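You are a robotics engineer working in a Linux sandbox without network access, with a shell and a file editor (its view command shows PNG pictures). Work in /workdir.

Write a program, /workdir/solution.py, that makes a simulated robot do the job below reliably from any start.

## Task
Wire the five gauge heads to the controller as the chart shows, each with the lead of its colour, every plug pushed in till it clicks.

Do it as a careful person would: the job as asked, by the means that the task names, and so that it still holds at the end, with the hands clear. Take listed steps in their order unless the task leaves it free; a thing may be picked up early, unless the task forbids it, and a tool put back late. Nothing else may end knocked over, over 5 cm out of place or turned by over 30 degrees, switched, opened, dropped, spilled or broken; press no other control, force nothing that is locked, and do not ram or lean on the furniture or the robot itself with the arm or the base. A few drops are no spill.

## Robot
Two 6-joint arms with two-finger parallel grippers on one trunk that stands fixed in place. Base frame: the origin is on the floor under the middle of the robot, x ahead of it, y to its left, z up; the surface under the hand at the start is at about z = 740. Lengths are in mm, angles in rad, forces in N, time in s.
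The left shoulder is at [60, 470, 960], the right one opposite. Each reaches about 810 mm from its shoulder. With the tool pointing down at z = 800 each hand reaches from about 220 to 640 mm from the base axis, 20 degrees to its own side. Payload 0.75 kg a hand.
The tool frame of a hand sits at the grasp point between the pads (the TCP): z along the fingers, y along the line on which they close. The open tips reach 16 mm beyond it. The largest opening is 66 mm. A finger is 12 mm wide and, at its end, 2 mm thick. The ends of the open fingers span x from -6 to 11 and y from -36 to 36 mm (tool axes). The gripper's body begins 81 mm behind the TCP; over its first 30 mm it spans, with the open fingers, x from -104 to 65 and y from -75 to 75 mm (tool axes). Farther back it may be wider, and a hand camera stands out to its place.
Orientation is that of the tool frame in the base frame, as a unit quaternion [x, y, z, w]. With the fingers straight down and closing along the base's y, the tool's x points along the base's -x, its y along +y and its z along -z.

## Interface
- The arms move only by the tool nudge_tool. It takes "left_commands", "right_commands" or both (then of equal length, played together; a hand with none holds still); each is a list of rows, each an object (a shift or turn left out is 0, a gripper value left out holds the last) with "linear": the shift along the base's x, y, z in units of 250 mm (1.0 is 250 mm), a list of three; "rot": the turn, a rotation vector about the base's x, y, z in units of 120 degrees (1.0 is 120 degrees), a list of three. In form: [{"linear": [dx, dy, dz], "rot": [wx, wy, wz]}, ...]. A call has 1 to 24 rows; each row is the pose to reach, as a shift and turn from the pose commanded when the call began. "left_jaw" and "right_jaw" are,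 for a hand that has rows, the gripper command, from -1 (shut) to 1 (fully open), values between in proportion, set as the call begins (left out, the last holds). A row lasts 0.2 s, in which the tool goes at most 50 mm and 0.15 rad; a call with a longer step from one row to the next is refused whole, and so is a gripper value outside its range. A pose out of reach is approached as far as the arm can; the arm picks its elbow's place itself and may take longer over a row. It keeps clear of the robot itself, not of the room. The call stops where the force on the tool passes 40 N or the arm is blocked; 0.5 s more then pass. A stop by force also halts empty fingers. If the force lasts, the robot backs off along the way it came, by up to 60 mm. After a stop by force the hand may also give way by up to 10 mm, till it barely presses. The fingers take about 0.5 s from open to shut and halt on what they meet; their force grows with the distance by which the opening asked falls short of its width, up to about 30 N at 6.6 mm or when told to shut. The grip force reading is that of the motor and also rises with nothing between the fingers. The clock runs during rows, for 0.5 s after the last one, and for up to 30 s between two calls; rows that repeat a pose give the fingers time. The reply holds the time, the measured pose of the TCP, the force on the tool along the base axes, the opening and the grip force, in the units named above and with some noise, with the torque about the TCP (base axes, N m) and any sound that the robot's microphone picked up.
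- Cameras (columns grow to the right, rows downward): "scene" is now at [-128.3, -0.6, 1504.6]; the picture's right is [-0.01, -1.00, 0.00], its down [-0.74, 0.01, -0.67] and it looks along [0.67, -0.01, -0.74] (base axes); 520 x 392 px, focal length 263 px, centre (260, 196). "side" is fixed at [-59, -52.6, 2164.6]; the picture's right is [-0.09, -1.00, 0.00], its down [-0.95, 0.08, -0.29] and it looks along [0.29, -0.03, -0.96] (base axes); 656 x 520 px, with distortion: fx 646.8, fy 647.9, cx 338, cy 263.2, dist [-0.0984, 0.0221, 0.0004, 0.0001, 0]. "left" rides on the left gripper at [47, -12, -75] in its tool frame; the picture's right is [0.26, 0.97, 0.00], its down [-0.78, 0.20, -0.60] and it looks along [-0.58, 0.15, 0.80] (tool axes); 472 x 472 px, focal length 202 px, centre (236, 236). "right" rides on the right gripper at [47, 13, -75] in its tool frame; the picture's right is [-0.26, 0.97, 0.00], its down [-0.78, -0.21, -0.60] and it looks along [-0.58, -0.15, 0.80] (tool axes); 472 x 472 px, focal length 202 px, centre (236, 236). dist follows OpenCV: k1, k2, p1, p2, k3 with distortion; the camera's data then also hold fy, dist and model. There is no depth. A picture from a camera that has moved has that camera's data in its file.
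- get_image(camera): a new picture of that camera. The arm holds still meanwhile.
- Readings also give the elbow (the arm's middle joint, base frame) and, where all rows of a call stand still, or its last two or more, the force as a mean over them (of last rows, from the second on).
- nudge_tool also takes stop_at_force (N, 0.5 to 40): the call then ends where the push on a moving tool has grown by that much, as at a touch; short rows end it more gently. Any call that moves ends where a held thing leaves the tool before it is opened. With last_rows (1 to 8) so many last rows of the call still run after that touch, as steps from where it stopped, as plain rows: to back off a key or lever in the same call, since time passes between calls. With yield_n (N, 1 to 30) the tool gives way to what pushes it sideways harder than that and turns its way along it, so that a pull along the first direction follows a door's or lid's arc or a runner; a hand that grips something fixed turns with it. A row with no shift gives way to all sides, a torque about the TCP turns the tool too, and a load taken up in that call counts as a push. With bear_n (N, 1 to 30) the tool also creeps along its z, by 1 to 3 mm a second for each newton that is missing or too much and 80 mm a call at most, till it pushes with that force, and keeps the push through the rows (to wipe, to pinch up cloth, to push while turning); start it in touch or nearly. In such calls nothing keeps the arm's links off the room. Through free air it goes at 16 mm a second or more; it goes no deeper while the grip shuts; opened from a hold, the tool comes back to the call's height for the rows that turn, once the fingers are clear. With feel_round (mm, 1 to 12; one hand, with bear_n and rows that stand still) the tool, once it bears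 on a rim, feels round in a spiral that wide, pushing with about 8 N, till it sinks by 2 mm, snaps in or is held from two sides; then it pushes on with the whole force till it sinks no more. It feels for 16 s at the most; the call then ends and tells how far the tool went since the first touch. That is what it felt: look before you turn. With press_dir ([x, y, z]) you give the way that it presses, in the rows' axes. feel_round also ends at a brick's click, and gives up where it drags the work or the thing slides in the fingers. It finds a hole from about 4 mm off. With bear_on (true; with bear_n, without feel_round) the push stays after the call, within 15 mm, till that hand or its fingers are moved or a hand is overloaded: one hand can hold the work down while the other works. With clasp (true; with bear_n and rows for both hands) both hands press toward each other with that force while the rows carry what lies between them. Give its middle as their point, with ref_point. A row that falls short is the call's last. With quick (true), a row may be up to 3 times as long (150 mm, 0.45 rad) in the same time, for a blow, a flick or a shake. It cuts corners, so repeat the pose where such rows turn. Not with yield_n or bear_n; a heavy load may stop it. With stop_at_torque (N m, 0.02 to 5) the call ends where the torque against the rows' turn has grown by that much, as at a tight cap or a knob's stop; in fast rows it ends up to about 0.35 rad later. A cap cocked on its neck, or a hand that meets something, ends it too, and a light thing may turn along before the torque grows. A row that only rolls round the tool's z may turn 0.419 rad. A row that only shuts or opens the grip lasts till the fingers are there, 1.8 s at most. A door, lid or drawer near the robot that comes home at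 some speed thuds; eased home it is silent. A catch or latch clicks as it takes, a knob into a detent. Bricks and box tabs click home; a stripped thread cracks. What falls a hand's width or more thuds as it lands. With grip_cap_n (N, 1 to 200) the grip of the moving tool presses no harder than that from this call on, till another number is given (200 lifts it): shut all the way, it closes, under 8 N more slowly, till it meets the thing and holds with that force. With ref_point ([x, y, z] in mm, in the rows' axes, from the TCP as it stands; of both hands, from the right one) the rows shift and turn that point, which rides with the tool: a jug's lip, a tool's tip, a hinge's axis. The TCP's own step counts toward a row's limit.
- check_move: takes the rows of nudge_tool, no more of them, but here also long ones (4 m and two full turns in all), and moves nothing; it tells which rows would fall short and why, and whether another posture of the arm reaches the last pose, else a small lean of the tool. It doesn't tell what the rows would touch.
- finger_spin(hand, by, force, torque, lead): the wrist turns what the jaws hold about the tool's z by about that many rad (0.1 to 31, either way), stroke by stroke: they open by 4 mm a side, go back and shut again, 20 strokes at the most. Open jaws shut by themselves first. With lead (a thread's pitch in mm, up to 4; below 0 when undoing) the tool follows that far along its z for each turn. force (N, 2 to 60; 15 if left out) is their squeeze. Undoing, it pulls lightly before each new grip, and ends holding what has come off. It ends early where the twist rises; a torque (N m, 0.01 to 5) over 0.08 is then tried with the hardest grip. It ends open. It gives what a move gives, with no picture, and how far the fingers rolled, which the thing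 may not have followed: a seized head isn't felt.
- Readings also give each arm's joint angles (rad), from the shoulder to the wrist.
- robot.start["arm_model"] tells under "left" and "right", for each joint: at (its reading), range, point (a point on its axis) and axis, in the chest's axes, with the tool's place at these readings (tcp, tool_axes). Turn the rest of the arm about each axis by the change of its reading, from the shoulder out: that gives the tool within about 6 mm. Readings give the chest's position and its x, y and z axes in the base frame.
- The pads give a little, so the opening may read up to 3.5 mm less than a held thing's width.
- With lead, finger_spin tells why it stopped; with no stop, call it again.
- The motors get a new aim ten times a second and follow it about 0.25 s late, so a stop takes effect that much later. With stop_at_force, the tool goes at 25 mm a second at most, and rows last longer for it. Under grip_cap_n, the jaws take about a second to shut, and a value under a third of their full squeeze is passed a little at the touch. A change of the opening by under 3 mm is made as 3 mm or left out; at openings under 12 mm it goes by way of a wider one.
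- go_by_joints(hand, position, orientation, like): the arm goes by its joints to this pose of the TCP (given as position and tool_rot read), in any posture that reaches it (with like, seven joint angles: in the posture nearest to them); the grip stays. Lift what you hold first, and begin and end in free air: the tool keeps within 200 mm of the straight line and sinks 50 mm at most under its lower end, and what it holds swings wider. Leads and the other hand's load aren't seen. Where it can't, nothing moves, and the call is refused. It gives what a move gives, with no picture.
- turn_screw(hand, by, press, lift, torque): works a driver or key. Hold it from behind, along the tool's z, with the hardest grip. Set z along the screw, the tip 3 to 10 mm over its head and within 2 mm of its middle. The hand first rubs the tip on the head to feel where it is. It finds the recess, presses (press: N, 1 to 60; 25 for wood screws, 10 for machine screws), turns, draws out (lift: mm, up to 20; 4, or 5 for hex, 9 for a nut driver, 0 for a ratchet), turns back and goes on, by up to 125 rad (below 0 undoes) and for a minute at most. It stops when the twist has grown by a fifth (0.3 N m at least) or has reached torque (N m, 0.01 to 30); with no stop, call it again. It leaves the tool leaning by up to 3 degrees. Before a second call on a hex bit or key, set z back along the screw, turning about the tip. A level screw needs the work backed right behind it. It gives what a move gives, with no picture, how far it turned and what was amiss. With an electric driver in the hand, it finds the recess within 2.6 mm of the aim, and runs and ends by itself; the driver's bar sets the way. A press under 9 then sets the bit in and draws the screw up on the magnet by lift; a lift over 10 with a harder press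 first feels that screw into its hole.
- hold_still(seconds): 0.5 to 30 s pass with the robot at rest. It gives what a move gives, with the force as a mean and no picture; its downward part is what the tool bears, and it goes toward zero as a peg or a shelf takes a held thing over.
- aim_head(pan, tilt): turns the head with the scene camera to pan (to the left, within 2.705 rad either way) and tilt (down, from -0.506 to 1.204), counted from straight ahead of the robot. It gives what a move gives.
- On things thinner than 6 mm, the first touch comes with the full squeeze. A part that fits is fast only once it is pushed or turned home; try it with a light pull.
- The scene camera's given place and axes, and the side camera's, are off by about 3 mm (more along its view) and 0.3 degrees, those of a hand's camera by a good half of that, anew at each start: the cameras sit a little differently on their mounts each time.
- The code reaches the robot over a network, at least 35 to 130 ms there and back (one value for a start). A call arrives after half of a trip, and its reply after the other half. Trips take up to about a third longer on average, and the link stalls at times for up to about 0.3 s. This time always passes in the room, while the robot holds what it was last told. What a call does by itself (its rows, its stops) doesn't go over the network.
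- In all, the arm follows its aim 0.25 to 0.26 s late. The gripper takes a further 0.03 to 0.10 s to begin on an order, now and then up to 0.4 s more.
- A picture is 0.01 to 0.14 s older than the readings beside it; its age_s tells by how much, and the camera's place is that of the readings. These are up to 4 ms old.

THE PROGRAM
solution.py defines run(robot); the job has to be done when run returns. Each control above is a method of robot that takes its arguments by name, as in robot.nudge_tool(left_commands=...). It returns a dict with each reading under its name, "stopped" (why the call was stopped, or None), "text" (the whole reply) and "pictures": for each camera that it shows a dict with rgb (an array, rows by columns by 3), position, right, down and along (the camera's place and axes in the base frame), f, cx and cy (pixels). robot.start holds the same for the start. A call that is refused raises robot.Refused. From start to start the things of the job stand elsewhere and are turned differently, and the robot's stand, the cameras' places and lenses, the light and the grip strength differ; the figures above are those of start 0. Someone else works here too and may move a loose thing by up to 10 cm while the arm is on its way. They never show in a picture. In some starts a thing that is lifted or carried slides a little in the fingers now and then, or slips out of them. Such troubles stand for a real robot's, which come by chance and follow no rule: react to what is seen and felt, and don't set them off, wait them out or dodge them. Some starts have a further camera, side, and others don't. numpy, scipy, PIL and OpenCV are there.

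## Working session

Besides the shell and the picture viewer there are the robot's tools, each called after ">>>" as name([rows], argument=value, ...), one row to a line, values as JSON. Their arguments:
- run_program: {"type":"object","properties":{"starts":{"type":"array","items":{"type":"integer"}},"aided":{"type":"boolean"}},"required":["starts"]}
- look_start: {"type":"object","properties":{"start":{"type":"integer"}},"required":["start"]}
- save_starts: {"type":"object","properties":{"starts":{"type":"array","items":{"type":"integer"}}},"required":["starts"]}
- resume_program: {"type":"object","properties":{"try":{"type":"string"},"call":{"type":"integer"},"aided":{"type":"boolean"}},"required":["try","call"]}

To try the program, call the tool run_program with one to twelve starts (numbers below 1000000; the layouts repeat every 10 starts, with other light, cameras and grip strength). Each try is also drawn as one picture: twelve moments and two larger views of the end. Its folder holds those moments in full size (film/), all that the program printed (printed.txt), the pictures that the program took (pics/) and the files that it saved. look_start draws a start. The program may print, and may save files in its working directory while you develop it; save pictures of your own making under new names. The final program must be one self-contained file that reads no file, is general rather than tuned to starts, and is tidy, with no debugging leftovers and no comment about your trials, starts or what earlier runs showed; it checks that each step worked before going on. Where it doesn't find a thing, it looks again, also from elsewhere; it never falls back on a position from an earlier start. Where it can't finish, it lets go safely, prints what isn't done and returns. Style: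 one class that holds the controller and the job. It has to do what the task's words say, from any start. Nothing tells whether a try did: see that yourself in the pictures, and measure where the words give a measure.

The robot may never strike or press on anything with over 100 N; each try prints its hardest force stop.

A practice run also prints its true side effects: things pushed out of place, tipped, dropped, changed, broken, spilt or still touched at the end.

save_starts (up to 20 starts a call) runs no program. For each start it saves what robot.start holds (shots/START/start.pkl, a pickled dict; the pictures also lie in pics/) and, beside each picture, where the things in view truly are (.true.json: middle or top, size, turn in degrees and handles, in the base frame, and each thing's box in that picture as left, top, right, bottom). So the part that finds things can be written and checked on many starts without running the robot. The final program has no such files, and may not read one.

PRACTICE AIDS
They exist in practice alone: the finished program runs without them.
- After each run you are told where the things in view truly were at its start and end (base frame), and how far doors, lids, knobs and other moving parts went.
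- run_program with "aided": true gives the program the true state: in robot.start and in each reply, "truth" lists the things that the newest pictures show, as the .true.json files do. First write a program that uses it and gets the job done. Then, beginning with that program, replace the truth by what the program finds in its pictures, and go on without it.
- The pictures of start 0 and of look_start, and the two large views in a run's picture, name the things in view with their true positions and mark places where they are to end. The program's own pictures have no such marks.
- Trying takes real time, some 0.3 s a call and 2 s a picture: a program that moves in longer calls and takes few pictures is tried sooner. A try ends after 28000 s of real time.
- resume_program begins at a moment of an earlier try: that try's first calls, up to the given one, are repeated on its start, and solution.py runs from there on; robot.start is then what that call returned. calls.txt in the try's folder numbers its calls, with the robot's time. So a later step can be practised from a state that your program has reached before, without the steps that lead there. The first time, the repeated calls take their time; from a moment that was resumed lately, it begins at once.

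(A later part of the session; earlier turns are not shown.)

>>> run_program(starts=[120,121,122,123,124,125,126,127,128,129], aided=false)

```text
start 120: the program ran to its end; ended at 940 s after 761 calls; force stops 6, the hardest at 40 N; side effects: none; picture: runs/017_start120/film.png
truly, at the start (base frame, mm): red gauge lead middle [399.0, -228.0, 743.0]; red gauge plug middle [351.0, 44.0, 747.0], turned 10.0 degrees; red gauge plug middle [448.0, -501.0, 747.0], turned -170.0 degrees; blue gauge lead middle [239.0, -144.0, 743.0]; blue gauge plug middle [224.0, 132.0, 747.0], turned 3.0 degrees; blue gauge plug middle [254.0, -420.0, 747.0], turned -177.0 degrees; yellow gauge lead middle [428.0, -234.0, 746.0]; yellow gauge plug middle [235.0, -250.0, 750.0], turned 134.0 degrees; yellow gauge plug middle [527.0, -442.0, 747.0], turned -173.0 degrees; green gauge lead middle [456.0, -19.0, 743.0]; green gauge plug middle [452.0, 257.0, 747.0], turned 5.0 degrees; green gauge plug middle [456.0, -295.0, 747.0], turned -176.0 degrees; white gauge lead middle [288.0, 23.0, 743.0]; white gauge plug middle [287.0, 299.0, 747.0], turned 0.0 degrees; white gauge plug middle [288.0, -254.0, 747.0], turned -180.0 degrees
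truly, at the end (base frame, mm): red gauge lead middle [378.0, 46.0, 761.0]; red gauge plug middle [502.0, 200.0, 795.0], turned -90.0 degrees; red gauge plug middle [502.0, -68.0, 795.0], turned -90.0 degrees; blue gauge lead middle [372.0, -9.0, 766.0]; blue gauge plug middle [502.0, 130.0, 795.0], turned -90.0 degrees; blue gauge plug middle [503.0, -152.0, 795.0], turned -90.0 degrees; yellow gauge lead middle [399.0, -30.0, 768.0]; yellow gauge plug middle [502.0, 60.0, 795.0], turned -90.0 degrees; yellow gauge plug middle [500.0, -27.0, 795.0], turned -88.0 degrees; green gauge lead middle [405.0, -152.0, 765.0]; green gauge plug middle [502.0, -194.0, 795.0], turned -92.0 degrees; green gauge plug middle [501.0, -279.0, 795.0], turned -93.0 degrees; white gauge lead middle [367.0, -230.0, 764.0]; white gauge plug middle [502.0, -110.0, 795.0], turned -90.0 degrees; white gauge plug middle [502.0, -350.0, 795.0], turned -90.0 degrees; box file middle [756.0, 520.0, 920.0], turned -90.0 degrees
All ten plugs are home.

start 121: the program ran to its end; ended at 1045 s after 837 calls; force stops 1, the hardest at 40 N; side effects: none; picture: runs/017_start121/film.png
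truly, at the start (base frame, mm): red gauge lead middle [399.0, -153.0, 743.0]; red gauge plug middle [350.0, 118.0, 747.0], turned 13.0 degrees; red gauge plug middle [434.0, -427.0, 747.0], turned -171.0 degrees; blue gauge lead middle [299.0, -175.0, 743.0]; blue gauge plug middle [307.0, 98.0, 747.0], turned -15.0 degrees; blue gauge plug middle [332.0, -449.0, 747.0], turned -172.0 degrees; yellow gauge lead middle [490.0, -142.0, 743.0]; yellow gauge plug middle [445.0, 131.0, 747.0], turned 9.0 degrees; yellow gauge plug middle [535.0, -415.0, 747.0], turned -171.0 degrees; green gauge lead middle [391.0, -7.0, 743.0]; green gauge plug middle [411.0, 262.0, 747.0], turned 10.0 degrees; green gauge plug middle [357.0, -280.0, 747.0], turned 179.0 degrees; white gauge lead middle [264.0, 63.0, 743.0]; white gauge plug middle [216.0, 334.0, 747.0], turned 10.0 degrees; white gauge plug middle [310.0, -207.0, 747.0], turned -178.0 degrees; wiring chart middle [732.0, 18.0, 873.0], turned -89.0 degrees
truly, at the end (base frame, mm): red gauge lead middle [371.0, 116.0, 765.0]; red gauge plug middle [503.0, 250.0, 795.0], turned -90.0 degrees; red gauge plug middle [503.0, -18.0, 795.0], turned -90.0 degrees; blue gauge lead middle [371.0, 39.0, 768.0]; blue gauge plug middle [502.0, 179.0, 795.0], turned -88.0 degrees; blue gauge plug middle [502.0, -102.0, 795.0], turned -90.0 degrees; yellow gauge lead middle [368.0, 30.0, 763.0]; yellow gauge plug middle [502.0, 110.0, 795.0], turned -90.0 degrees; yellow gauge plug middle [502.0, 24.0, 795.0], turned -90.0 degrees; green gauge lead middle [442.0, -174.0, 778.0]; green gauge plug middle [502.0, -144.0, 795.0], turned -92.0 degrees; green gauge plug middle [502.0, -230.0, 795.0], turned -91.0 degrees; white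 gauge lead middle [367.0, -183.0, 766.0]; white gauge plug middle [502.0, -60.0, 795.0], turned -90.0 degrees; white gauge plug middle [502.0, -300.0, 795.0], turned -90.0 degrees; box file middle [756.0, 570.0, 920.0], turned -90.0 degrees
All ten plugs are home.

start 122: the program ran to its end; ended at 912 s after 753 calls; force stops 4, the hardest at 40 N; side effects: none; picture: runs/017_start122/film.png
truly, at the start (base frame, mm): red gauge lead middle [342.0, -136.0, 744.0]; red gauge plug middle [343.0, 139.0, 747.0], turned 1.0 degrees; red gauge plug middle [351.0, -411.0, 747.0], turned -178.0 degrees; blue gauge lead middle [225.0, -98.0, 743.0]; blue gauge plug middle [205.0, 178.0, 747.0], turned 4.0 degrees; blue gauge plug middle [245.0, -374.0, 747.0], turned -176.0 degrees; yellow gauge lead middle [452.0, -117.0, 743.0]; yellow gauge plug middle [429.0, 158.0, 747.0], turned 5.0 degrees; yellow gauge plug middle [475.0, -393.0, 747.0], turned -175.0 degrees; green gauge lead middle [358.0, -18.0, 744.0]; green gauge plug middle [352.0, 257.0, 747.0], turned 4.0 degrees; green gauge plug middle [370.0, -293.0, 747.0], turned -175.0 degrees; white gauge lead middle [290.0, -135.0, 743.0]; white gauge plug middle [289.0, 141.0, 747.0], turned 0.0 degrees; white gauge plug middle [291.0, -412.0, 747.0], turned -180.0 degrees; wiring chart middle [735.0, -91.0, 873.0], turned -87.0 degrees
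truly, at the end (base frame, mm): red gauge lead middle [374.0, 101.0, 765.0]; red gauge plug middle [503.0, 250.0, 795.0], turned -90.0 degrees; red gauge plug middle [502.0, -18.0, 795.0], turned -90.0 degrees; blue gauge lead middle [372.0, 41.0, 769.0]; blue gauge plug middle [502.0, 180.0, 795.0], turned -90.0 degrees; blue gauge plug middle [503.0, -102.0, 795.0], turned -90.0 degrees; yellow gauge lead middle [366.0, 93.0, 763.0]; yellow gauge plug middle [502.0, 110.0, 795.0], turned -90.0 degrees; yellow gauge plug middle [502.0, 24.0, 795.0], turned -90.0 degrees; green gauge lead middle [394.0, -119.0, 766.0]; green gauge plug middle [502.0, -144.0, 795.0], turned -90.0 degrees; green gauge plug middle [502.0, -230.0, 795.0], turned -90.0 degrees; white gauge lead middle [367.0, -177.0, 764.0]; white gauge plug middle [502.0, -60.0, 795.0], turned -90.0 degrees; white gauge plug middle [502.0, -300.0, 795.0], turned -90.0 degrees; box file middle [756.0, 570.0, 920.0], turned -90.0 degrees
All ten plugs are home.

start 123: the program ran to its end; ended at 1231 s after 966 calls; force stops 11, the hardest at 40 N; side effects: none; picture: runs/017_start123/film.png
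truly, at the start (base frame, mm): red gauge lead middle [464.0, -275.0, 743.0]; red gauge plug middle [492.0, 0.0, 747.0], turned -6.0 degrees; red gauge plug middle [436.0, -550.0, 747.0], turned 174.0 degrees; blue gauge lead middle [261.0, -186.0, 743.0]; blue gauge plug middle [245.0, 90.0, 747.0], turned 3.0 degrees; blue gauge plug middle [276.0, -462.0, 747.0], turned -177.0 degrees; yellow gauge lead middle [436.0, -164.0, 743.0]; yellow gauge plug middle [456.0, 112.0, 747.0], turned -4.0 degrees; yellow gauge plug middle [416.0, -439.0, 747.0], turned 176.0 degrees; green gauge lead middle [359.0, -87.0, 743.0]; green gauge plug middle [326.0, 188.0, 747.0], turned 7.0 degrees; green gauge plug middle [393.0, -361.0, 747.0], turned -173.0 degrees; white gauge lead middle [339.0, -48.0, 744.0]; white gauge plug middle [405.0, 217.0, 747.0], turned -5.0 degrees; white gauge plug middle [290.0, -317.0, 747.0], turned 176.0 degrees
truly, at the end (base frame, mm): red gauge lead middle [370.0, 13.0, 766.0]; red gauge plug middle [502.0, 149.0, 795.0], turned -88.0 degrees; red gauge plug middle [502.0, -118.0, 795.0], turned -91.0 degrees; blue gauge lead middle [372.0, -59.0, 769.0]; blue gauge plug middle [502.0, 80.0, 795.0], turned -89.0 degrees; blue gauge plug middle [502.0, -202.0, 795.0], turned -90.0 degrees; yellow gauge lead middle [373.0, -71.0, 761.0]; yellow gauge plug middle [502.0, 10.0, 795.0], turned -90.0 degrees; yellow gauge plug middle [502.0, -76.0, 795.0], turned -90.0 degrees; green gauge lead middle [370.0, -261.0, 763.0]; green gauge plug middle [502.0, -244.0, 795.0], turned -90.0 degrees; green gauge plug middle [502.0, -330.0, 796.0], turned -90.0 degrees; white gauge lead middle [366.0, -281.0, 768.0]; white gauge plug middle [503.0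, -160.0, 795.0], turned -90.0 degrees; white gauge plug middle [502.0, -400.0, 795.0], turned -90.0 degrees; box file middle [756.0, 470.0, 920.0], turned -90.0 degrees
All ten plugs are home.

start 124: the program ran to its end; ended at 833 s after 658 calls; force stops 0; side effects: none; picture: runs/017_start124/film.png
truly, at the start (base frame, mm): red gauge lead middle [338.0, 20.0, 743.0]; red gauge plug middle [345.0, 297.0, 747.0], turned -1.0 degrees; red gauge plug middle [331.0, -256.0, 747.0], turned 179.0 degrees; blue gauge lead middle [233.0, -123.0, 743.0]; blue gauge plug middle [282.0, 145.0, 747.0], turned -11.0 degrees; blue gauge plug middle [231.0, -395.0, 747.0], turned -177.0 degrees; yellow gauge lead middle [393.0, -131.0, 743.0]; yellow gauge plug middle [395.0, 144.0, 747.0], turned 5.0 degrees; yellow gauge plug middle [367.0, -406.0, 747.0], turned 174.0 degrees; green gauge lead middle [442.0, 31.0, 743.0]; green gauge plug middle [408.0, 305.0, 747.0], turned 6.0 degrees; green gauge plug middle [474.0, -244.0, 747.0], turned -173.0 degrees; white gauge lead middle [247.0, 32.0, 743.0]; white gauge plug middle [245.0, 305.0, 747.0], turned -1.0 degrees; white gauge plug middle [265.0, -239.0, 747.0], turned 176.0 degrees
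truly, at the end (base frame, mm): red gauge lead middle [370.0, 114.0, 767.0]; red gauge plug middle [502.0, 250.0, 795.0], turned -89.0 degrees; red gauge plug middle [502.0, -18.0, 795.0], turned -90.0 degrees; blue gauge lead middle [372.0, 41.0, 768.0]; blue gauge plug middle [502.0, 180.0, 795.0], turned -90.0 degrees; blue gauge plug middle [502.0, -102.0, 795.0], turned -90.0 degrees; yellow gauge lead middle [371.0, 108.0, 765.0]; yellow gauge plug middle [502.0, 110.0, 795.0], turned -90.0 degrees; yellow gauge plug middle [502.0, 24.0, 795.0], turned -90.0 degrees; green gauge lead middle [365.0, -217.0, 765.0]; green gauge plug middle [502.0, -144.0, 795.0], turned -90.0 degrees; green gauge plug middle [502.0, -230.0, 795.0], turned -90.0 degrees; white gauge lead middle [367.0, -183.0, 768.0]; white gauge plug middle [502.0, -60.0, 795.0], turned -90.0 degrees; white gauge plug middle [502.0, -300.0, 795.0], turned -90.0 degrees; box file middle [756.0, 570.0, 920.0], turned -90.0 degrees
All ten plugs are home.

start 125: the program ran to its end; ended at 828 s after 687 calls; force stops 3, the hardest at 40 N; side effects: none; picture: runs/017_start125/film.png
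truly, at the start (base frame, mm): red gauge lead middle [365.0, -101.0, 743.0]; red gauge plug middle [357.0, 175.0, 747.0], turned 2.0 degrees; red gauge plug middle [374.0, -378.0, 747.0], turned -179.0 degrees; blue gauge lead middle [268.0, -88.0, 743.0]; blue gauge plug middle [263.0, 187.0, 747.0], turned 3.0 degrees; blue gauge plug middle [290.0, -362.0, 747.0], turned -175.0 degrees; yellow gauge lead middle [478.0, 45.0, 743.0]; yellow gauge plug middle [467.0, 321.0, 747.0], turned 2.0 degrees; yellow gauge plug middle [490.0, -231.0, 747.0], turned -178.0 degrees; green gauge lead middle [401.0, 23.0, 743.0]; green gauge plug middle [414.0, 298.0, 747.0], turned -3.0 degrees; green gauge plug middle [396.0, -253.0, 747.0], turned 178.0 degrees; white gauge lead middle [326.0, -4.0, 743.0]; white gauge plug middle [346.0, 270.0, 747.0], turned -12.0 degrees; white gauge plug middle [266.0, -267.0, 747.0], turned 152.0 degrees
truly, at the end (base frame, mm): red gauge lead middle [395.0, 72.0, 764.0]; red gauge plug middle [502.0, 250.0, 795.0], turned -89.0 degrees; red gauge plug middle [502.0, -18.0, 795.0], turned -90.0 degrees; blue gauge lead middle [373.0, 40.0, 767.0]; blue gauge plug middle [502.0, 180.0, 795.0], turned -90.0 degrees; blue gauge plug middle [502.0, -102.0, 795.0], turned -90.0 degrees; yellow gauge lead middle [383.0, 12.0, 767.0]; yellow gauge plug middle [502.0, 110.0, 795.0], turned -90.0 degrees; yellow gauge plug middle [502.0, 24.0, 795.0], turned -90.0 degrees; green gauge lead middle [361.0, -190.0, 765.0]; green gauge plug middle [502.0, -144.0, 795.0], turned -90.0 degrees; green gauge plug middle [502.0, -230.0, 795.0], turned -90.0 degrees; white gauge lead middle [369.0, -171.0, 763.0]; white gauge plug middle [502.0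, -60.0, 795.0], turned -91.0 degrees; white gauge plug middle [502.0, -300.0, 795.0], turned -90.0 degrees; box file middle [756.0, 570.0, 920.0], turned -90.0 degrees
All ten plugs are home.

start 126: the program ran to its end; ended at 803 s after 674 calls; force stops 1, the hardest at 40 N; side effects: none; picture: runs/017_start126/film.png
truly, at the start (base frame, mm): red gauge lead middle [343.0, 113.0, 743.0]; red gauge plug middle [337.0, 389.0, 747.0], turned 1.0 degrees; red gauge plug middle [350.0, -164.0, 747.0], turned -179.0 degrees; blue gauge lead middle [236.0, -53.0, 743.0]; blue gauge plug middle [222.0, 223.0, 747.0], turned 0.0 degrees; blue gauge plug middle [253.0, -328.0, 747.0], turned -176.0 degrees; yellow gauge lead middle [464.0, -98.0, 743.0]; yellow gauge plug middle [437.0, 177.0, 747.0], turned 6.0 degrees; yellow gauge plug middle [486.0, -374.0, 747.0], turned -175.0 degrees; green gauge lead middle [449.0, -32.0, 743.0]; green gauge plug middle [496.0, 235.0, 747.0], turned 3.0 degrees; green gauge plug middle [407.0, -302.0, 747.0], turned 175.0 degrees; white gauge lead middle [213.0, 4.0, 743.0]; white gauge plug middle [264.0, 272.0, 747.0], turned -8.0 degrees; white gauge plug middle [213.0, -266.0, 747.0], turned -170.0 degrees
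truly, at the end (base frame, mm): red gauge lead middle [370.0, 164.0, 767.0]; red gauge plug middle [503.0, 300.0, 795.0], turned -90.0 degrees; red gauge plug middle [503.0, 32.0, 795.0], turned -90.0 degrees; blue gauge lead middle [372.0, 90.0, 769.0]; blue gauge plug middle [502.0, 230.0, 795.0], turned -89.0 degrees; blue gauge plug middle [502.0, -52.0, 795.0], turned -90.0 degrees; yellow gauge lead middle [364.0, 140.0, 763.0]; yellow gauge plug middle [503.0, 160.0, 795.0], turned -90.0 degrees; yellow gauge plug middle [503.0, 74.0, 795.0], turned -90.0 degrees; green gauge lead middle [370.0, -101.0, 760.0]; green gauge plug middle [502.0, -94.0, 795.0], turned -91.0 degrees; green gauge plug middle [502.0, -180.0, 795.0], turned -90.0 degrees; white gauge lead middle [367.0, -132.0, 766.0]; white gauge plug middle [502.0, -10.0, 795.0], turned -90.0 degrees; white gauge plug middle [502.0, -250.0, 795.0], turned -90.0 degrees; box file middle [756.0, 620.0, 920.0], turned -90.0 degrees
All ten plugs are home.

start 127: the program ran to its end; ended at 859 s after 727 calls; force stops 1, the hardest at 56 N; side effects: none; picture: runs/017_start127/film.png
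truly, at the start (base frame, mm): red gauge lead middle [342.0, -139.0, 743.0]; red gauge plug middle [308.0, 135.0, 748.0], turned 14.0 degrees; red gauge plug middle [359.0, -416.0, 747.0], turned -176.0 degrees; blue gauge lead middle [297.0, 30.0, 744.0]; blue gauge plug middle [361.0, 298.0, 747.0], turned -10.0 degrees; blue gauge plug middle [253.0, -240.0, 747.0], turned -178.0 degrees; yellow gauge lead middle [469.0, -127.0, 743.0]; yellow gauge plug middle [393.0, 139.0, 747.0], turned 18.0 degrees; yellow gauge plug middle [530.0, -396.0, 747.0], turned -169.0 degrees; green gauge lead middle [425.0, -14.0, 743.0]; green gauge plug middle [442.0, 261.0, 747.0], turned 1.0 degrees; green gauge plug middle [405.0, -289.0, 747.0], turned 176.0 degrees; white gauge lead middle [279.0, -16.0, 743.0]; white gauge plug middle [272.0, 254.0, 747.0], turned -8.0 degrees; white gauge plug middle [320.0, -283.0, 747.0], turned 178.0 degrees
truly, at the end (base frame, mm): red gauge lead middle [393.0, 26.0, 763.0]; red gauge plug middle [503.0, 200.0, 795.0], turned -90.0 degrees; red gauge plug middle [502.0, -68.0, 795.0], turned -90.0 degrees; blue gauge lead middle [373.0, -13.0, 765.0]; blue gauge plug middle [502.0, 130.0, 795.0], turned -89.0 degrees; blue gauge plug middle [502.0, -152.0, 795.0], turned -90.0 degrees; yellow gauge lead middle [360.0, 5.0, 766.0]; yellow gauge plug middle [502.0, 60.0, 795.0], turned -90.0 degrees; yellow gauge plug middle [502.0, -26.0, 795.0], turned -90.0 degrees; green gauge lead middle [392.0, -220.0, 777.0]; green gauge plug middle [502.0, -194.0, 795.0], turned -90.0 degrees; green gauge plug middle [502.0, -280.0, 795.0], turned -90.0 degrees; white gauge lead middle [369.0, -219.0, 766.0]; white gauge plug middle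 [502.0, -110.0, 795.0], turned -90.0 degrees; white gauge plug middle [502.0, -350.0, 795.0], turned -90.0 degrees; box file middle [756.0, 520.0, 920.0], turned -90.0 degrees
All ten plugs are home.

start 128: the program ran to its end; ended at 814 s after 672 calls; force stops 1, the hardest at 40 N; side effects: none; picture: runs/017_start128/film.png
truly, at the start (base frame, mm): red gauge lead middle [415.0, -61.0, 748.0]; red gauge plug middle [470.0, 206.0, 747.0], turned -1.0 degrees; red gauge plug middle [336.0, -326.0, 749.0], turned 166.0 degrees; blue gauge lead middle [264.0, -78.0, 744.0]; blue gauge plug middle [306.0, 194.0, 747.0], turned -6.0 degrees; blue gauge plug middle [254.0, -351.0, 747.0], turned -175.0 degrees; yellow gauge lead middle [424.0, 50.0, 743.0]; yellow gauge plug middle [420.0, 325.0, 747.0], turned 0.0 degrees; yellow gauge plug middle [426.0, -224.0, 747.0], turned 174.0 degrees; green gauge lead middle [356.0, 55.0, 743.0]; green gauge plug middle [354.0, 332.0, 747.0], turned 0.0 degrees; green gauge plug middle [356.0, -222.0, 747.0], turned 179.0 degrees; white gauge lead middle [270.0, -54.0, 743.0]; white gauge plug middle [267.0, 218.0, 747.0], turned -5.0 degrees; white gauge plug middle [291.0, -325.0, 747.0], turned 175.0 degrees; wiring chart middle [744.0, 26.0, 873.0], turned -86.0 degrees
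truly, at the end (base frame, mm): red gauge lead middle [373.0, 115.0, 763.0]; red gauge plug middle [502.0, 250.0, 795.0], turned -90.0 degrees; red gauge plug middle [500.0, -16.0, 795.0], turned -96.0 degrees; blue gauge lead middle [372.0, 40.0, 768.0]; blue gauge plug middle [502.0, 180.0, 795.0], turned -89.0 degrees; blue gauge plug middle [502.0, -102.0, 795.0], turned -90.0 degrees; yellow gauge lead middle [363.0, 81.0, 763.0]; yellow gauge plug middle [502.0, 110.0, 795.0], turned -90.0 degrees; yellow gauge plug middle [503.0, 24.0, 795.0], turned -90.0 degrees; green gauge lead middle [360.0, -181.0, 764.0]; green gauge plug middle [502.0, -144.0, 795.0], turned -90.0 degrees; green gauge plug middle [502.0, -230.0, 795.0], turned -90.0 degrees; white gauge lead middle [366.0, -183.0, 768.0]; white gauge plug middle [503.0, -60.0, 795.0], turned -90.0 degrees; white gauge plug middle [502.0, -300.0, 795.0], turned -90.0 degrees; box file middle [756.0, 570.0, 920.0], turned -90.0 degrees
All ten plugs are home.

start 129: the program ran to its end; ended at 793 s after 651 calls; force stops 1, the hardest at 40 N; side effects: none; picture: runs/017_start129/film.png
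truly, at the start (base frame, mm): red gauge lead middle [341.0, 161.0, 743.0]; red gauge plug middle [345.0, 437.0, 747.0], turned -3.0 degrees; red gauge plug middle [338.0, -116.0, 747.0], turned 179.0 degrees; blue gauge lead middle [216.0, 44.0, 743.0]; blue gauge plug middle [207.0, 321.0, 747.0], turned 2.0 degrees; blue gauge plug middle [225.0, -232.0, 747.0], turned -178.0 degrees; yellow gauge lead middle [469.0, 103.0, 743.0]; yellow gauge plug middle [451.0, 378.0, 747.0], turned 4.0 degrees; yellow gauge plug middle [487.0, -173.0, 747.0], turned -176.0 degrees; green gauge lead middle [363.0, 74.0, 743.0]; green gauge plug middle [357.0, 350.0, 747.0], turned 1.0 degrees; green gauge plug middle [369.0, -202.0, 747.0], turned -179.0 degrees; white gauge lead middle [259.0, 145.0, 743.0]; white gauge plug middle [230.0, 420.0, 747.0], turned 6.0 degrees; white gauge plug middle [288.0, -130.0, 747.0], turned -174.0 degrees
truly, at the end (base frame, mm): red gauge lead middle [375.0, 209.0, 762.0]; red gauge plug middle [502.0, 350.0, 795.0], turned -90.0 degrees; red gauge plug middle [502.0, 82.0, 795.0], turned -90.0 degrees; blue gauge lead middle [374.0, 151.0, 767.0]; blue gauge plug middle [502.0, 280.0, 795.0], turned -90.0 degrees; blue gauge plug middle [502.0, -2.0, 795.0], turned -90.0 degrees; yellow gauge lead middle [360.0, 159.0, 765.0]; yellow gauge plug middle [502.0, 210.0, 795.0], turned -90.0 degrees; yellow gauge plug middle [502.0, 124.0, 795.0], turned -90.0 degrees; green gauge lead middle [361.0, -103.0, 765.0]; green gauge plug middle [502.0, -44.0, 795.0], turned -90.0 degrees; green gauge plug middle [502.0, -130.0, 795.0], turned -90.0 degrees; white gauge lead middle [367.0, -73.0, 769.0]; white gauge plug middle [503.0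, 40.0, 795.0], turned -90.0 degrees; white gauge plug middle [502.0, -200.0, 795.0], turned -90.0 degrees; clipboard middle [716.0, -500.0, 749.0], turned -95.0 degrees
All ten plugs are home.
```

```bash
cd /workdir; ls runs/017_start128 runs/017_start128/film; head -5 runs/017_start128/calls.txt; for s in 120 121 122 123 124 125 126 127 128 129; do echo $s $(grep -c -i snap runs/017_start$s/calls.txt) $(grep -c -i pop runs/017_start$s/calls.txt) $(ls runs/017_start$s/pics/*.png | wc -l); done
```

```text
runs/017_start128:
calls.txt
film
film.png
pics
printed.txt
solution.py

runs/017_start128/film:
00_0s.png
01_33s.png
02_57s.png
03_98s.png
04_146s.png
05_206s.png
06_259s.png
07_357s.png
08_493s.png
09_650s.png
10_724s.png
11_814s.png
1 0.8 s go_by_joints
2 3.0 s nudge_tool
3 3.8 s go_by_joints
4 5.6 s nudge_tool
5 6.8 s aim_head
120 0 0 127
121 0 0 143
122 0 0 122
123 0 0 161
124 0 0 111
125 0 0 114
126 0 0 111
127 0 0 130
128 0 0 110
129 0 0 109
```

View /workdir/runs/017_start128/film.png

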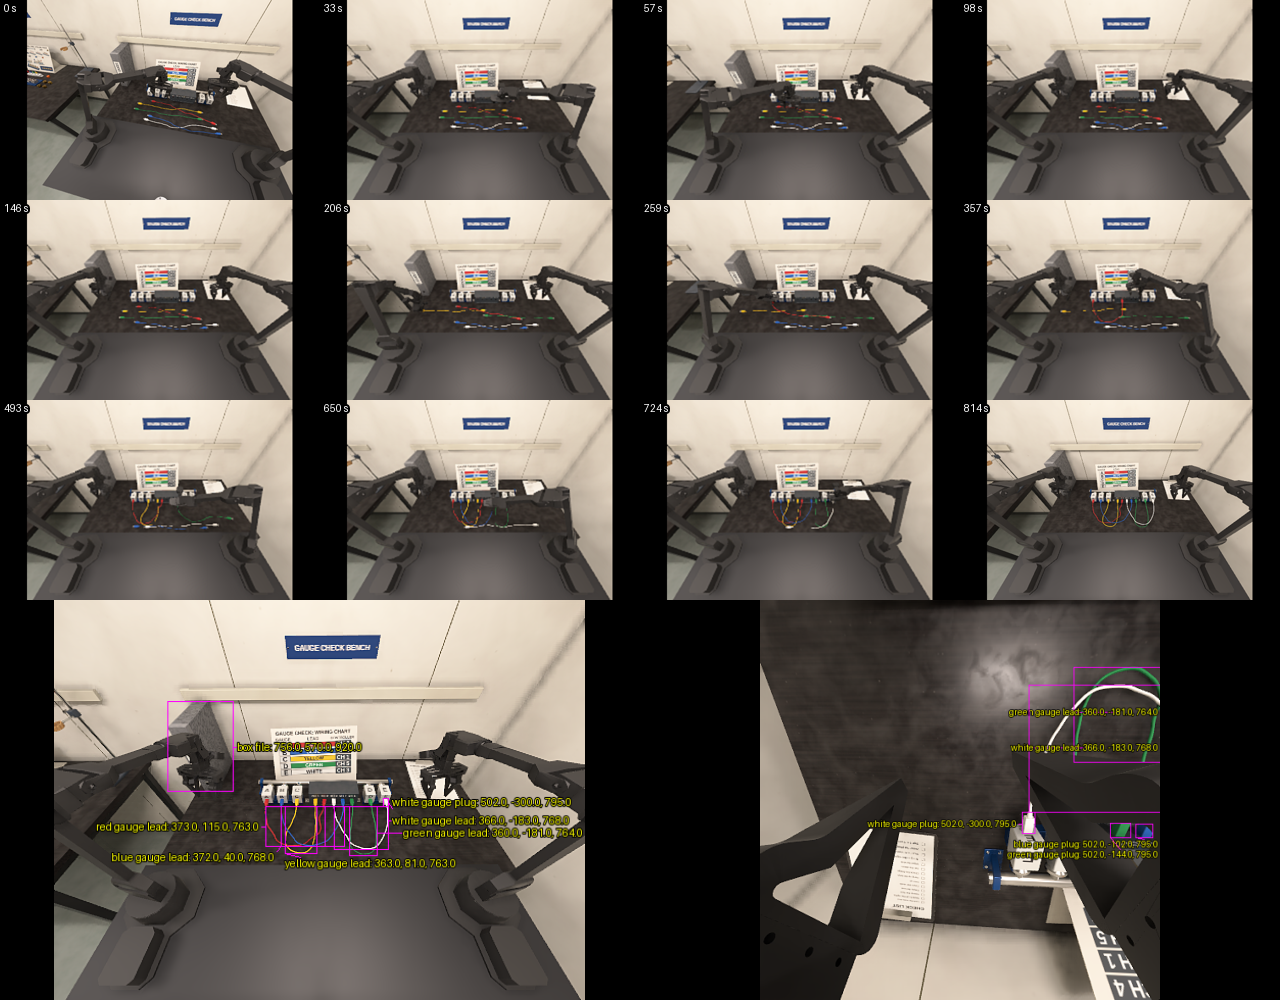

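```bash
cd /workdir; ls runs/017_start128/pics/*.png | tail -14; ls runs/017_start120/pics/*.png | tail -12; cat runs/017_start128/pics/$(ls runs/017_start128/pics | grep json | tail -1)
python - <<'EOF'
import cv2,glob,numpy as np
for r in ('128','120'):
    fs=sorted(glob.glob(f'/workdir/runs/017_start{r}/pics/*.png'))[-10:]
    ims=[cv2.imread(f) for f in fs]
    cv2.imwrite(f'/workdir/tmp/insp{r}.png',np.vstack([np.hstack(ims[:5]),np.hstack(ims[5:])]))
EOF
```

```text
runs/017_start128/pics/649_right.png
runs/017_start128/pics/658_right.png
runs/017_start128/pics/663_right.png
runs/017_start128/pics/666_right.png
runs/017_start128/pics/693_right.png
runs/017_start128/pics/696_right.png
runs/017_start128/pics/699_right.png
runs/017_start128/pics/702_right.png
runs/017_start128/pics/705_right.png
runs/017_start128/pics/708_right.png
runs/017_start128/pics/713_left.png
runs/017_start128/pics/716_left.png
runs/017_start128/pics/719_left.png
runs/017_start128/pics/722_left.png
runs/017_start120/pics/747_right.png
runs/017_start120/pics/781_right.png
runs/017_start120/pics/784_right.png
runs/017_start120/pics/787_right.png
runs/017_start120/pics/790_right.png
runs/017_start120/pics/793_right.png
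runs/017_start120/pics/796_right.png
runs/017_start120/pics/799_right.png
runs/017_start120/pics/802_right.png
runs/017_start120/pics/806_left.png
runs/017_start120/pics/809_left.png
runs/017_start120/pics/812_left.png
{"position": [413.3, 271.2, 935.6], "right": [-0.0647, 0.991, -0.1166], "down": [0.6775, 0.1295, 0.7241], "along": [0.7327, -0.0322, -0.6798], "f": 201.7, "cx": 236.0, "cy": 236.0, "age_s": 0.093}
```

View /workdir/tmp/insp128.png

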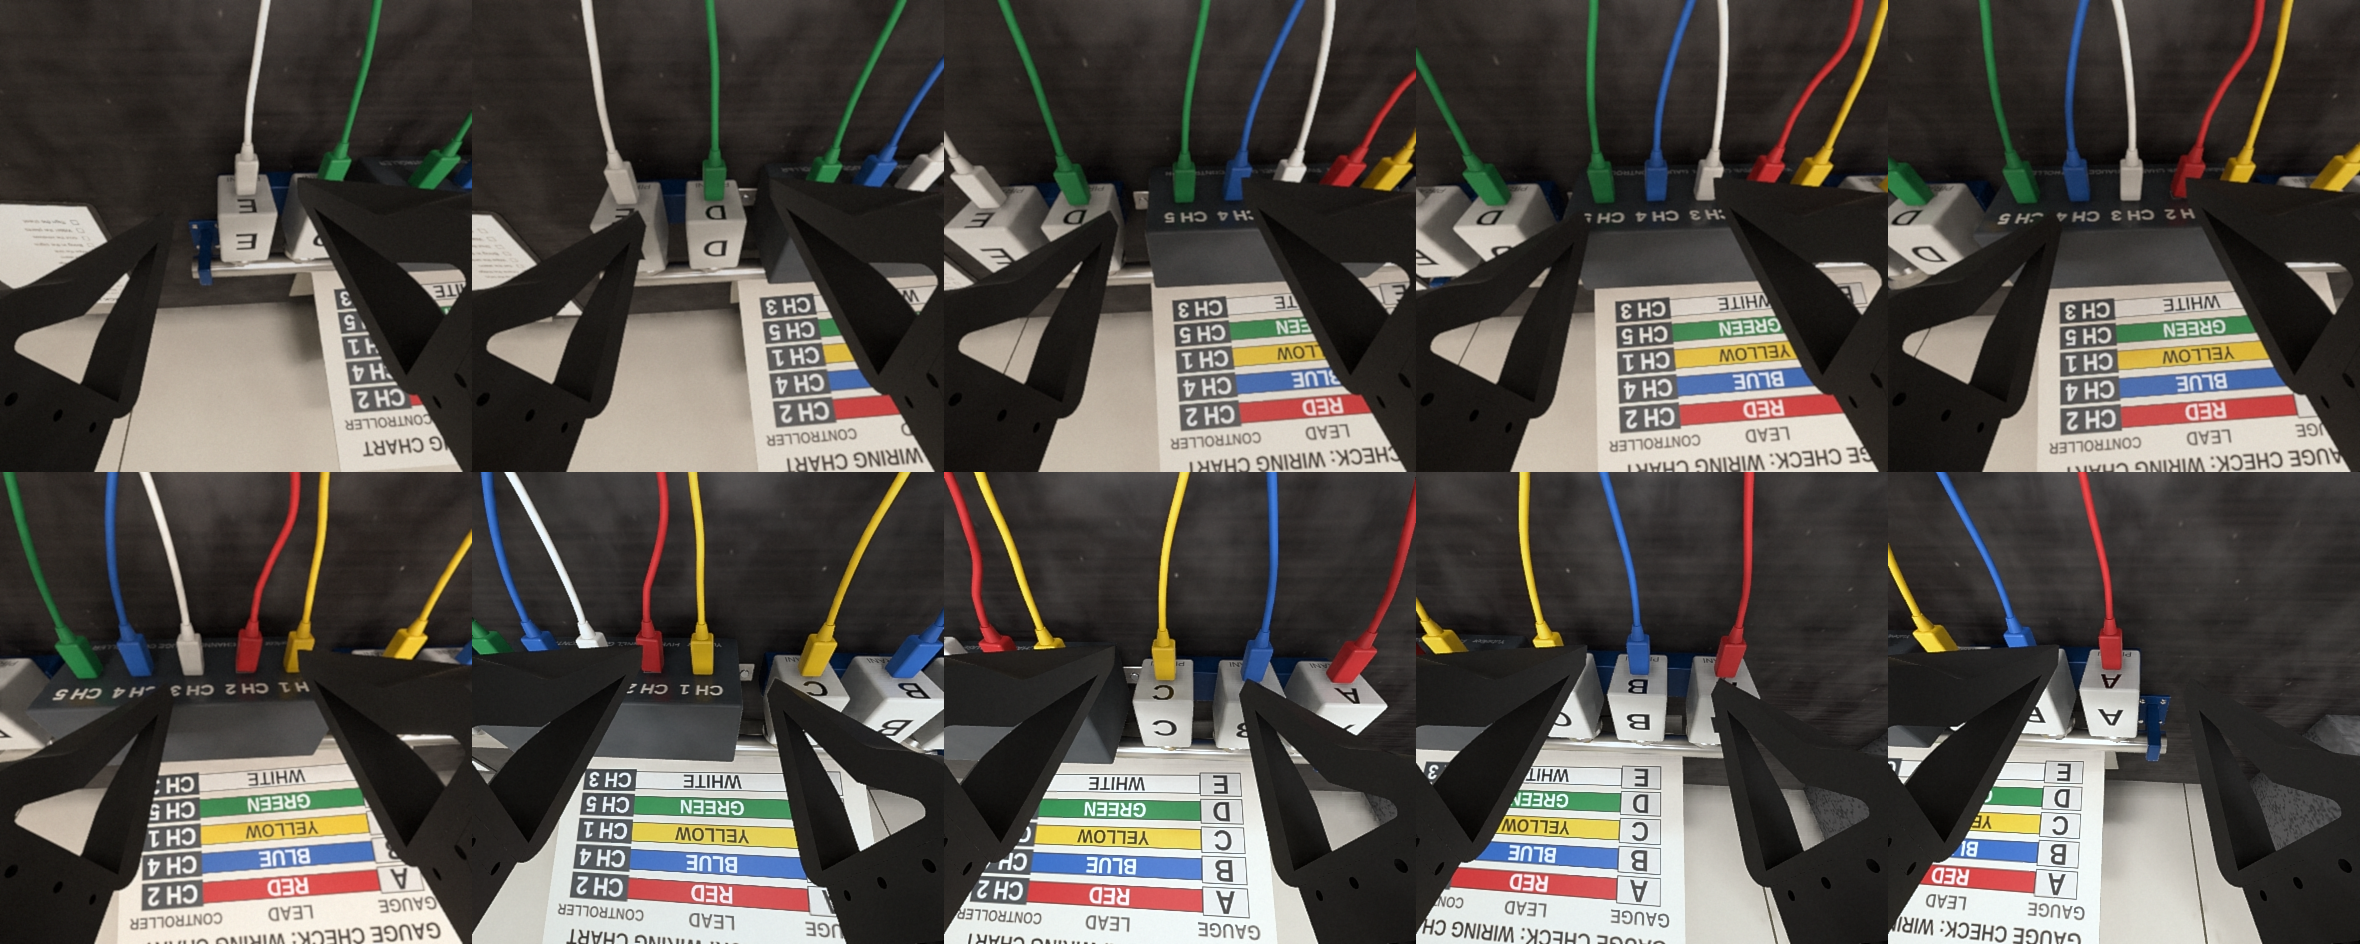

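```bash
cd /workdir && python - <<'EOF'
import cv2,glob,numpy as np
a=cv2.imread('runs/017_start128/pics/708_right.png')[110:230,150:330]
b=cv2.imread('runs/017_start128/pics/713_left.png')[110:230,100:280]
fs=sorted(glob.glob('runs/017_start120/pics/*.png'))[-10:]
c=cv2.imread(fs[6])[110:230,150:330]; d=cv2.imread(fs[7])[110:230,70:250]
cv2.imwrite('tmp/a.png',cv2.resize(np.vstack([np.hstack([a,b]),np.hstack([c,d])]),None,None,4,4,cv2.INTER_CUBIC))
EOF
grep -h INSPECT runs/014_start11*/log.txt | awk '{print $5,$6,$7,$8,$9,$10,$11,$12,$13,$14,$15,$16}' | sort -k3 -n -r | head -12; grep -h -e CLICKED -e MISSED runs/014_start11*/log.txt | cut -c1-260 | shuf -n 14 --random-source=solution.py
```

```text
yellow CH1 1.7 q1.00 [(array([499.4, 24. , 794. ]), 0.0, 92, [787.0,
white E 1.6 q1.00 [(array([ 499.4, -300. , 795. ]), 0.0, 91,
white E 1.5 q0.82 [(array([ 499.4, -200. , 795. ]), 0.0, 91,
yellow C 1.4 q0.97 [(array([500.4, 110. , 795. ]), 0.0, 90, [788.0,
white E 1.4 q0.85 [(array([ 499.4, -300. , 795. ]), 0.0, 90,
red A 1.4 q0.95 [(array([500.4, 250. , 795. ]), 0.0, 90, [788.0,
yellow CH1 1.3 q1.00 [(array([499.4, 24. , 795. ]), 0.0, 90, [788.0,
yellow C 1.3 q1.00 [(array([499.4, 110. , 795. ]), 0.0, 90, [788.0,
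red A 1.2 q0.96 [(array([499.4, 200. , 795. ]), 1.0, 90, [788.0,
green D 1.2 q0.92 [(array([ 499.4, -230. , 795. ]), 0.0, 90,
yellow CH1 1.1 q1.00 [(array([499.4, -76. , 795. ]), 0.0, 91, [787.0,
white E 1.1 q1.00 [(array([ 499.4, -350. , 795. ]), 0.0, 90,
[540 t672 r1108] CLICKED [0.  0.5] -3.5(-1.0,0.7) -3.3(-0.9,0.7) | 0.5(0.2,1.1) 1.4(0.3,1.0) 1.8 4.3 5.5 6.0 6.5 10.5! 10.9 10.9
[179 t246 r376] CLICKED [0.  0.5] -8.0 -5.8 | -1.2(0.3,0.5) -0.1(-0.6,0.6) 0.9(-0.7,0.6) 1.4(-0.5,0.4) 3.9 4.8 5.2 5.8 6.5 10.3! 10.4 10.3
[330 t434 r702] CLICKED [0.  0.5] -7.7 -6.4 | -2.7(0.5,0.6) -0.5(0.1,-0.3) 0.3(0.5,-0.2) 2.0 4.3 4.8 5.7 5.9 6.9 7.3 10.6! 10.8 10.8
[208 t275 r424] CLICKED [0.  0.5] -8.1 -6.0 | -1.9(-0.4,-0.2) -1.0(-0.8,0.7) -0.7(-0.7,0.6) 1.0(-0.4,0.3) 1.2(-0.4,0.3) 3.1 3.9 5.2 5.5 6.0 9.7! 10.0 9.9
[626 t798 r1459] CLICKED [0.  0.5] -8.1 -6.5 | -2.0(-0.0,1.3) -0.1(0.0,0.6) 0.6(-0.1,0.4) 1.6 2.5 4.5 5.3 5.7 6.1 6.8 7.4 10.6! 11.3 11.2
[459 t564 r924] CLICKED [0.  0.5] -8.0 -6.1 | -2.3(0.3,0.9) -0.3(-0.4,0.5) 0.5(0.2,0.3) 1.8 2.2 4.5 5.8 6.0 6.6 7.1 7.6 11.5! 11.6 11.3
[326 t422 r672] CLICKED [0.  0.5] -4.0(-0.2,-0.1) -3.3(-0.1,0.2) | -0.3(0.3,0.4) 1.1(0.7,0.4) 1.6 2.8 4.4 5.2 6.1 6.4 6.9 7.2 9.2 11.4! 11.5 11.5
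[845 t1126 r1919] CLICKED [0.  0.5] -8.6 -6.6 | -2.1(0.7,1.0) -0.1(0.2,0.3) 0.4(-0.4,0.3) 1.5 1.7 4.5 5.5 5.7 6.1 7.2 8.5 10.4! 10.9 10.6
[460 t593 r1046] MISSED [0.  0.5] -4.0(-0.0,-0.2) -3.7(-0.2,-0.2) | -1.1(-0.2,0.4) -0.7(-0.4,0.3) 0.7(-0.4,0.5) 1.2(-0.4,0.4) 4.0 5.2 5.3 5.9 6.2 6.3 6.5 6.4S 6.5 6.6 6.8 6.8S 6.7 6.9 7.1S 6.9
[558 t683 r1135] CLICKED [0.  0.5] -5.7 -4.8(-0.4,1.0) | -1.2(-0.4,-0.1) -0.3(0.7,0.1) -0.3(0.7,0.0) 0.5(0.4,0.2) 0.7(0.4,0.1) 3.8 5.1 5.1 5.6 6.2S 6.3 6.4 10.5! 10.5 10.2
[340 t423 r685] CLICKED [0.  0.5] -8.1 -5.7 | -2.6(-0.2,0.5) -1.0(0.6,0.1) -0.5(0.5,0.1) 0.6(0.5,0.1) 1.1(0.5,0.2) 3.6 4.6 5.2 5.7 8.4! 9.7 9.6
[749 t901 r1535] CLICKED [0.  0.5] -8.3 -6.7 | -1.8(-0.7,0.8) -0.1(0.7,0.4) 0.3(0.6,0.2) 2.0 3.9 4.6 5.6 5.7 6.3 9.6!S 9.9 9.9
[566 t693 r1149] CLICKED [0.  0.5] -8.5 -6.3 | -2.4(0.9,-0.1) -1.4(0.8,0.4) -0.7(0.6,0.5) 1.1(0.3,0.5) 3.3 4.2 4.3 4.7 5.7S 5.8 9.1!S 9.3 9.4
[456 t547 r936] CLICKED [0.  0.5] -6.7 -4.7(0.4,0.6) | -1.1(-0.2,0.6) -0.7(0.2,0.6) 0.8(0.1,0.7) 1.1(0.1,0.7) 3.5 4.9 5.0 5.7 6.2 8.7! 10.1 10.1
```

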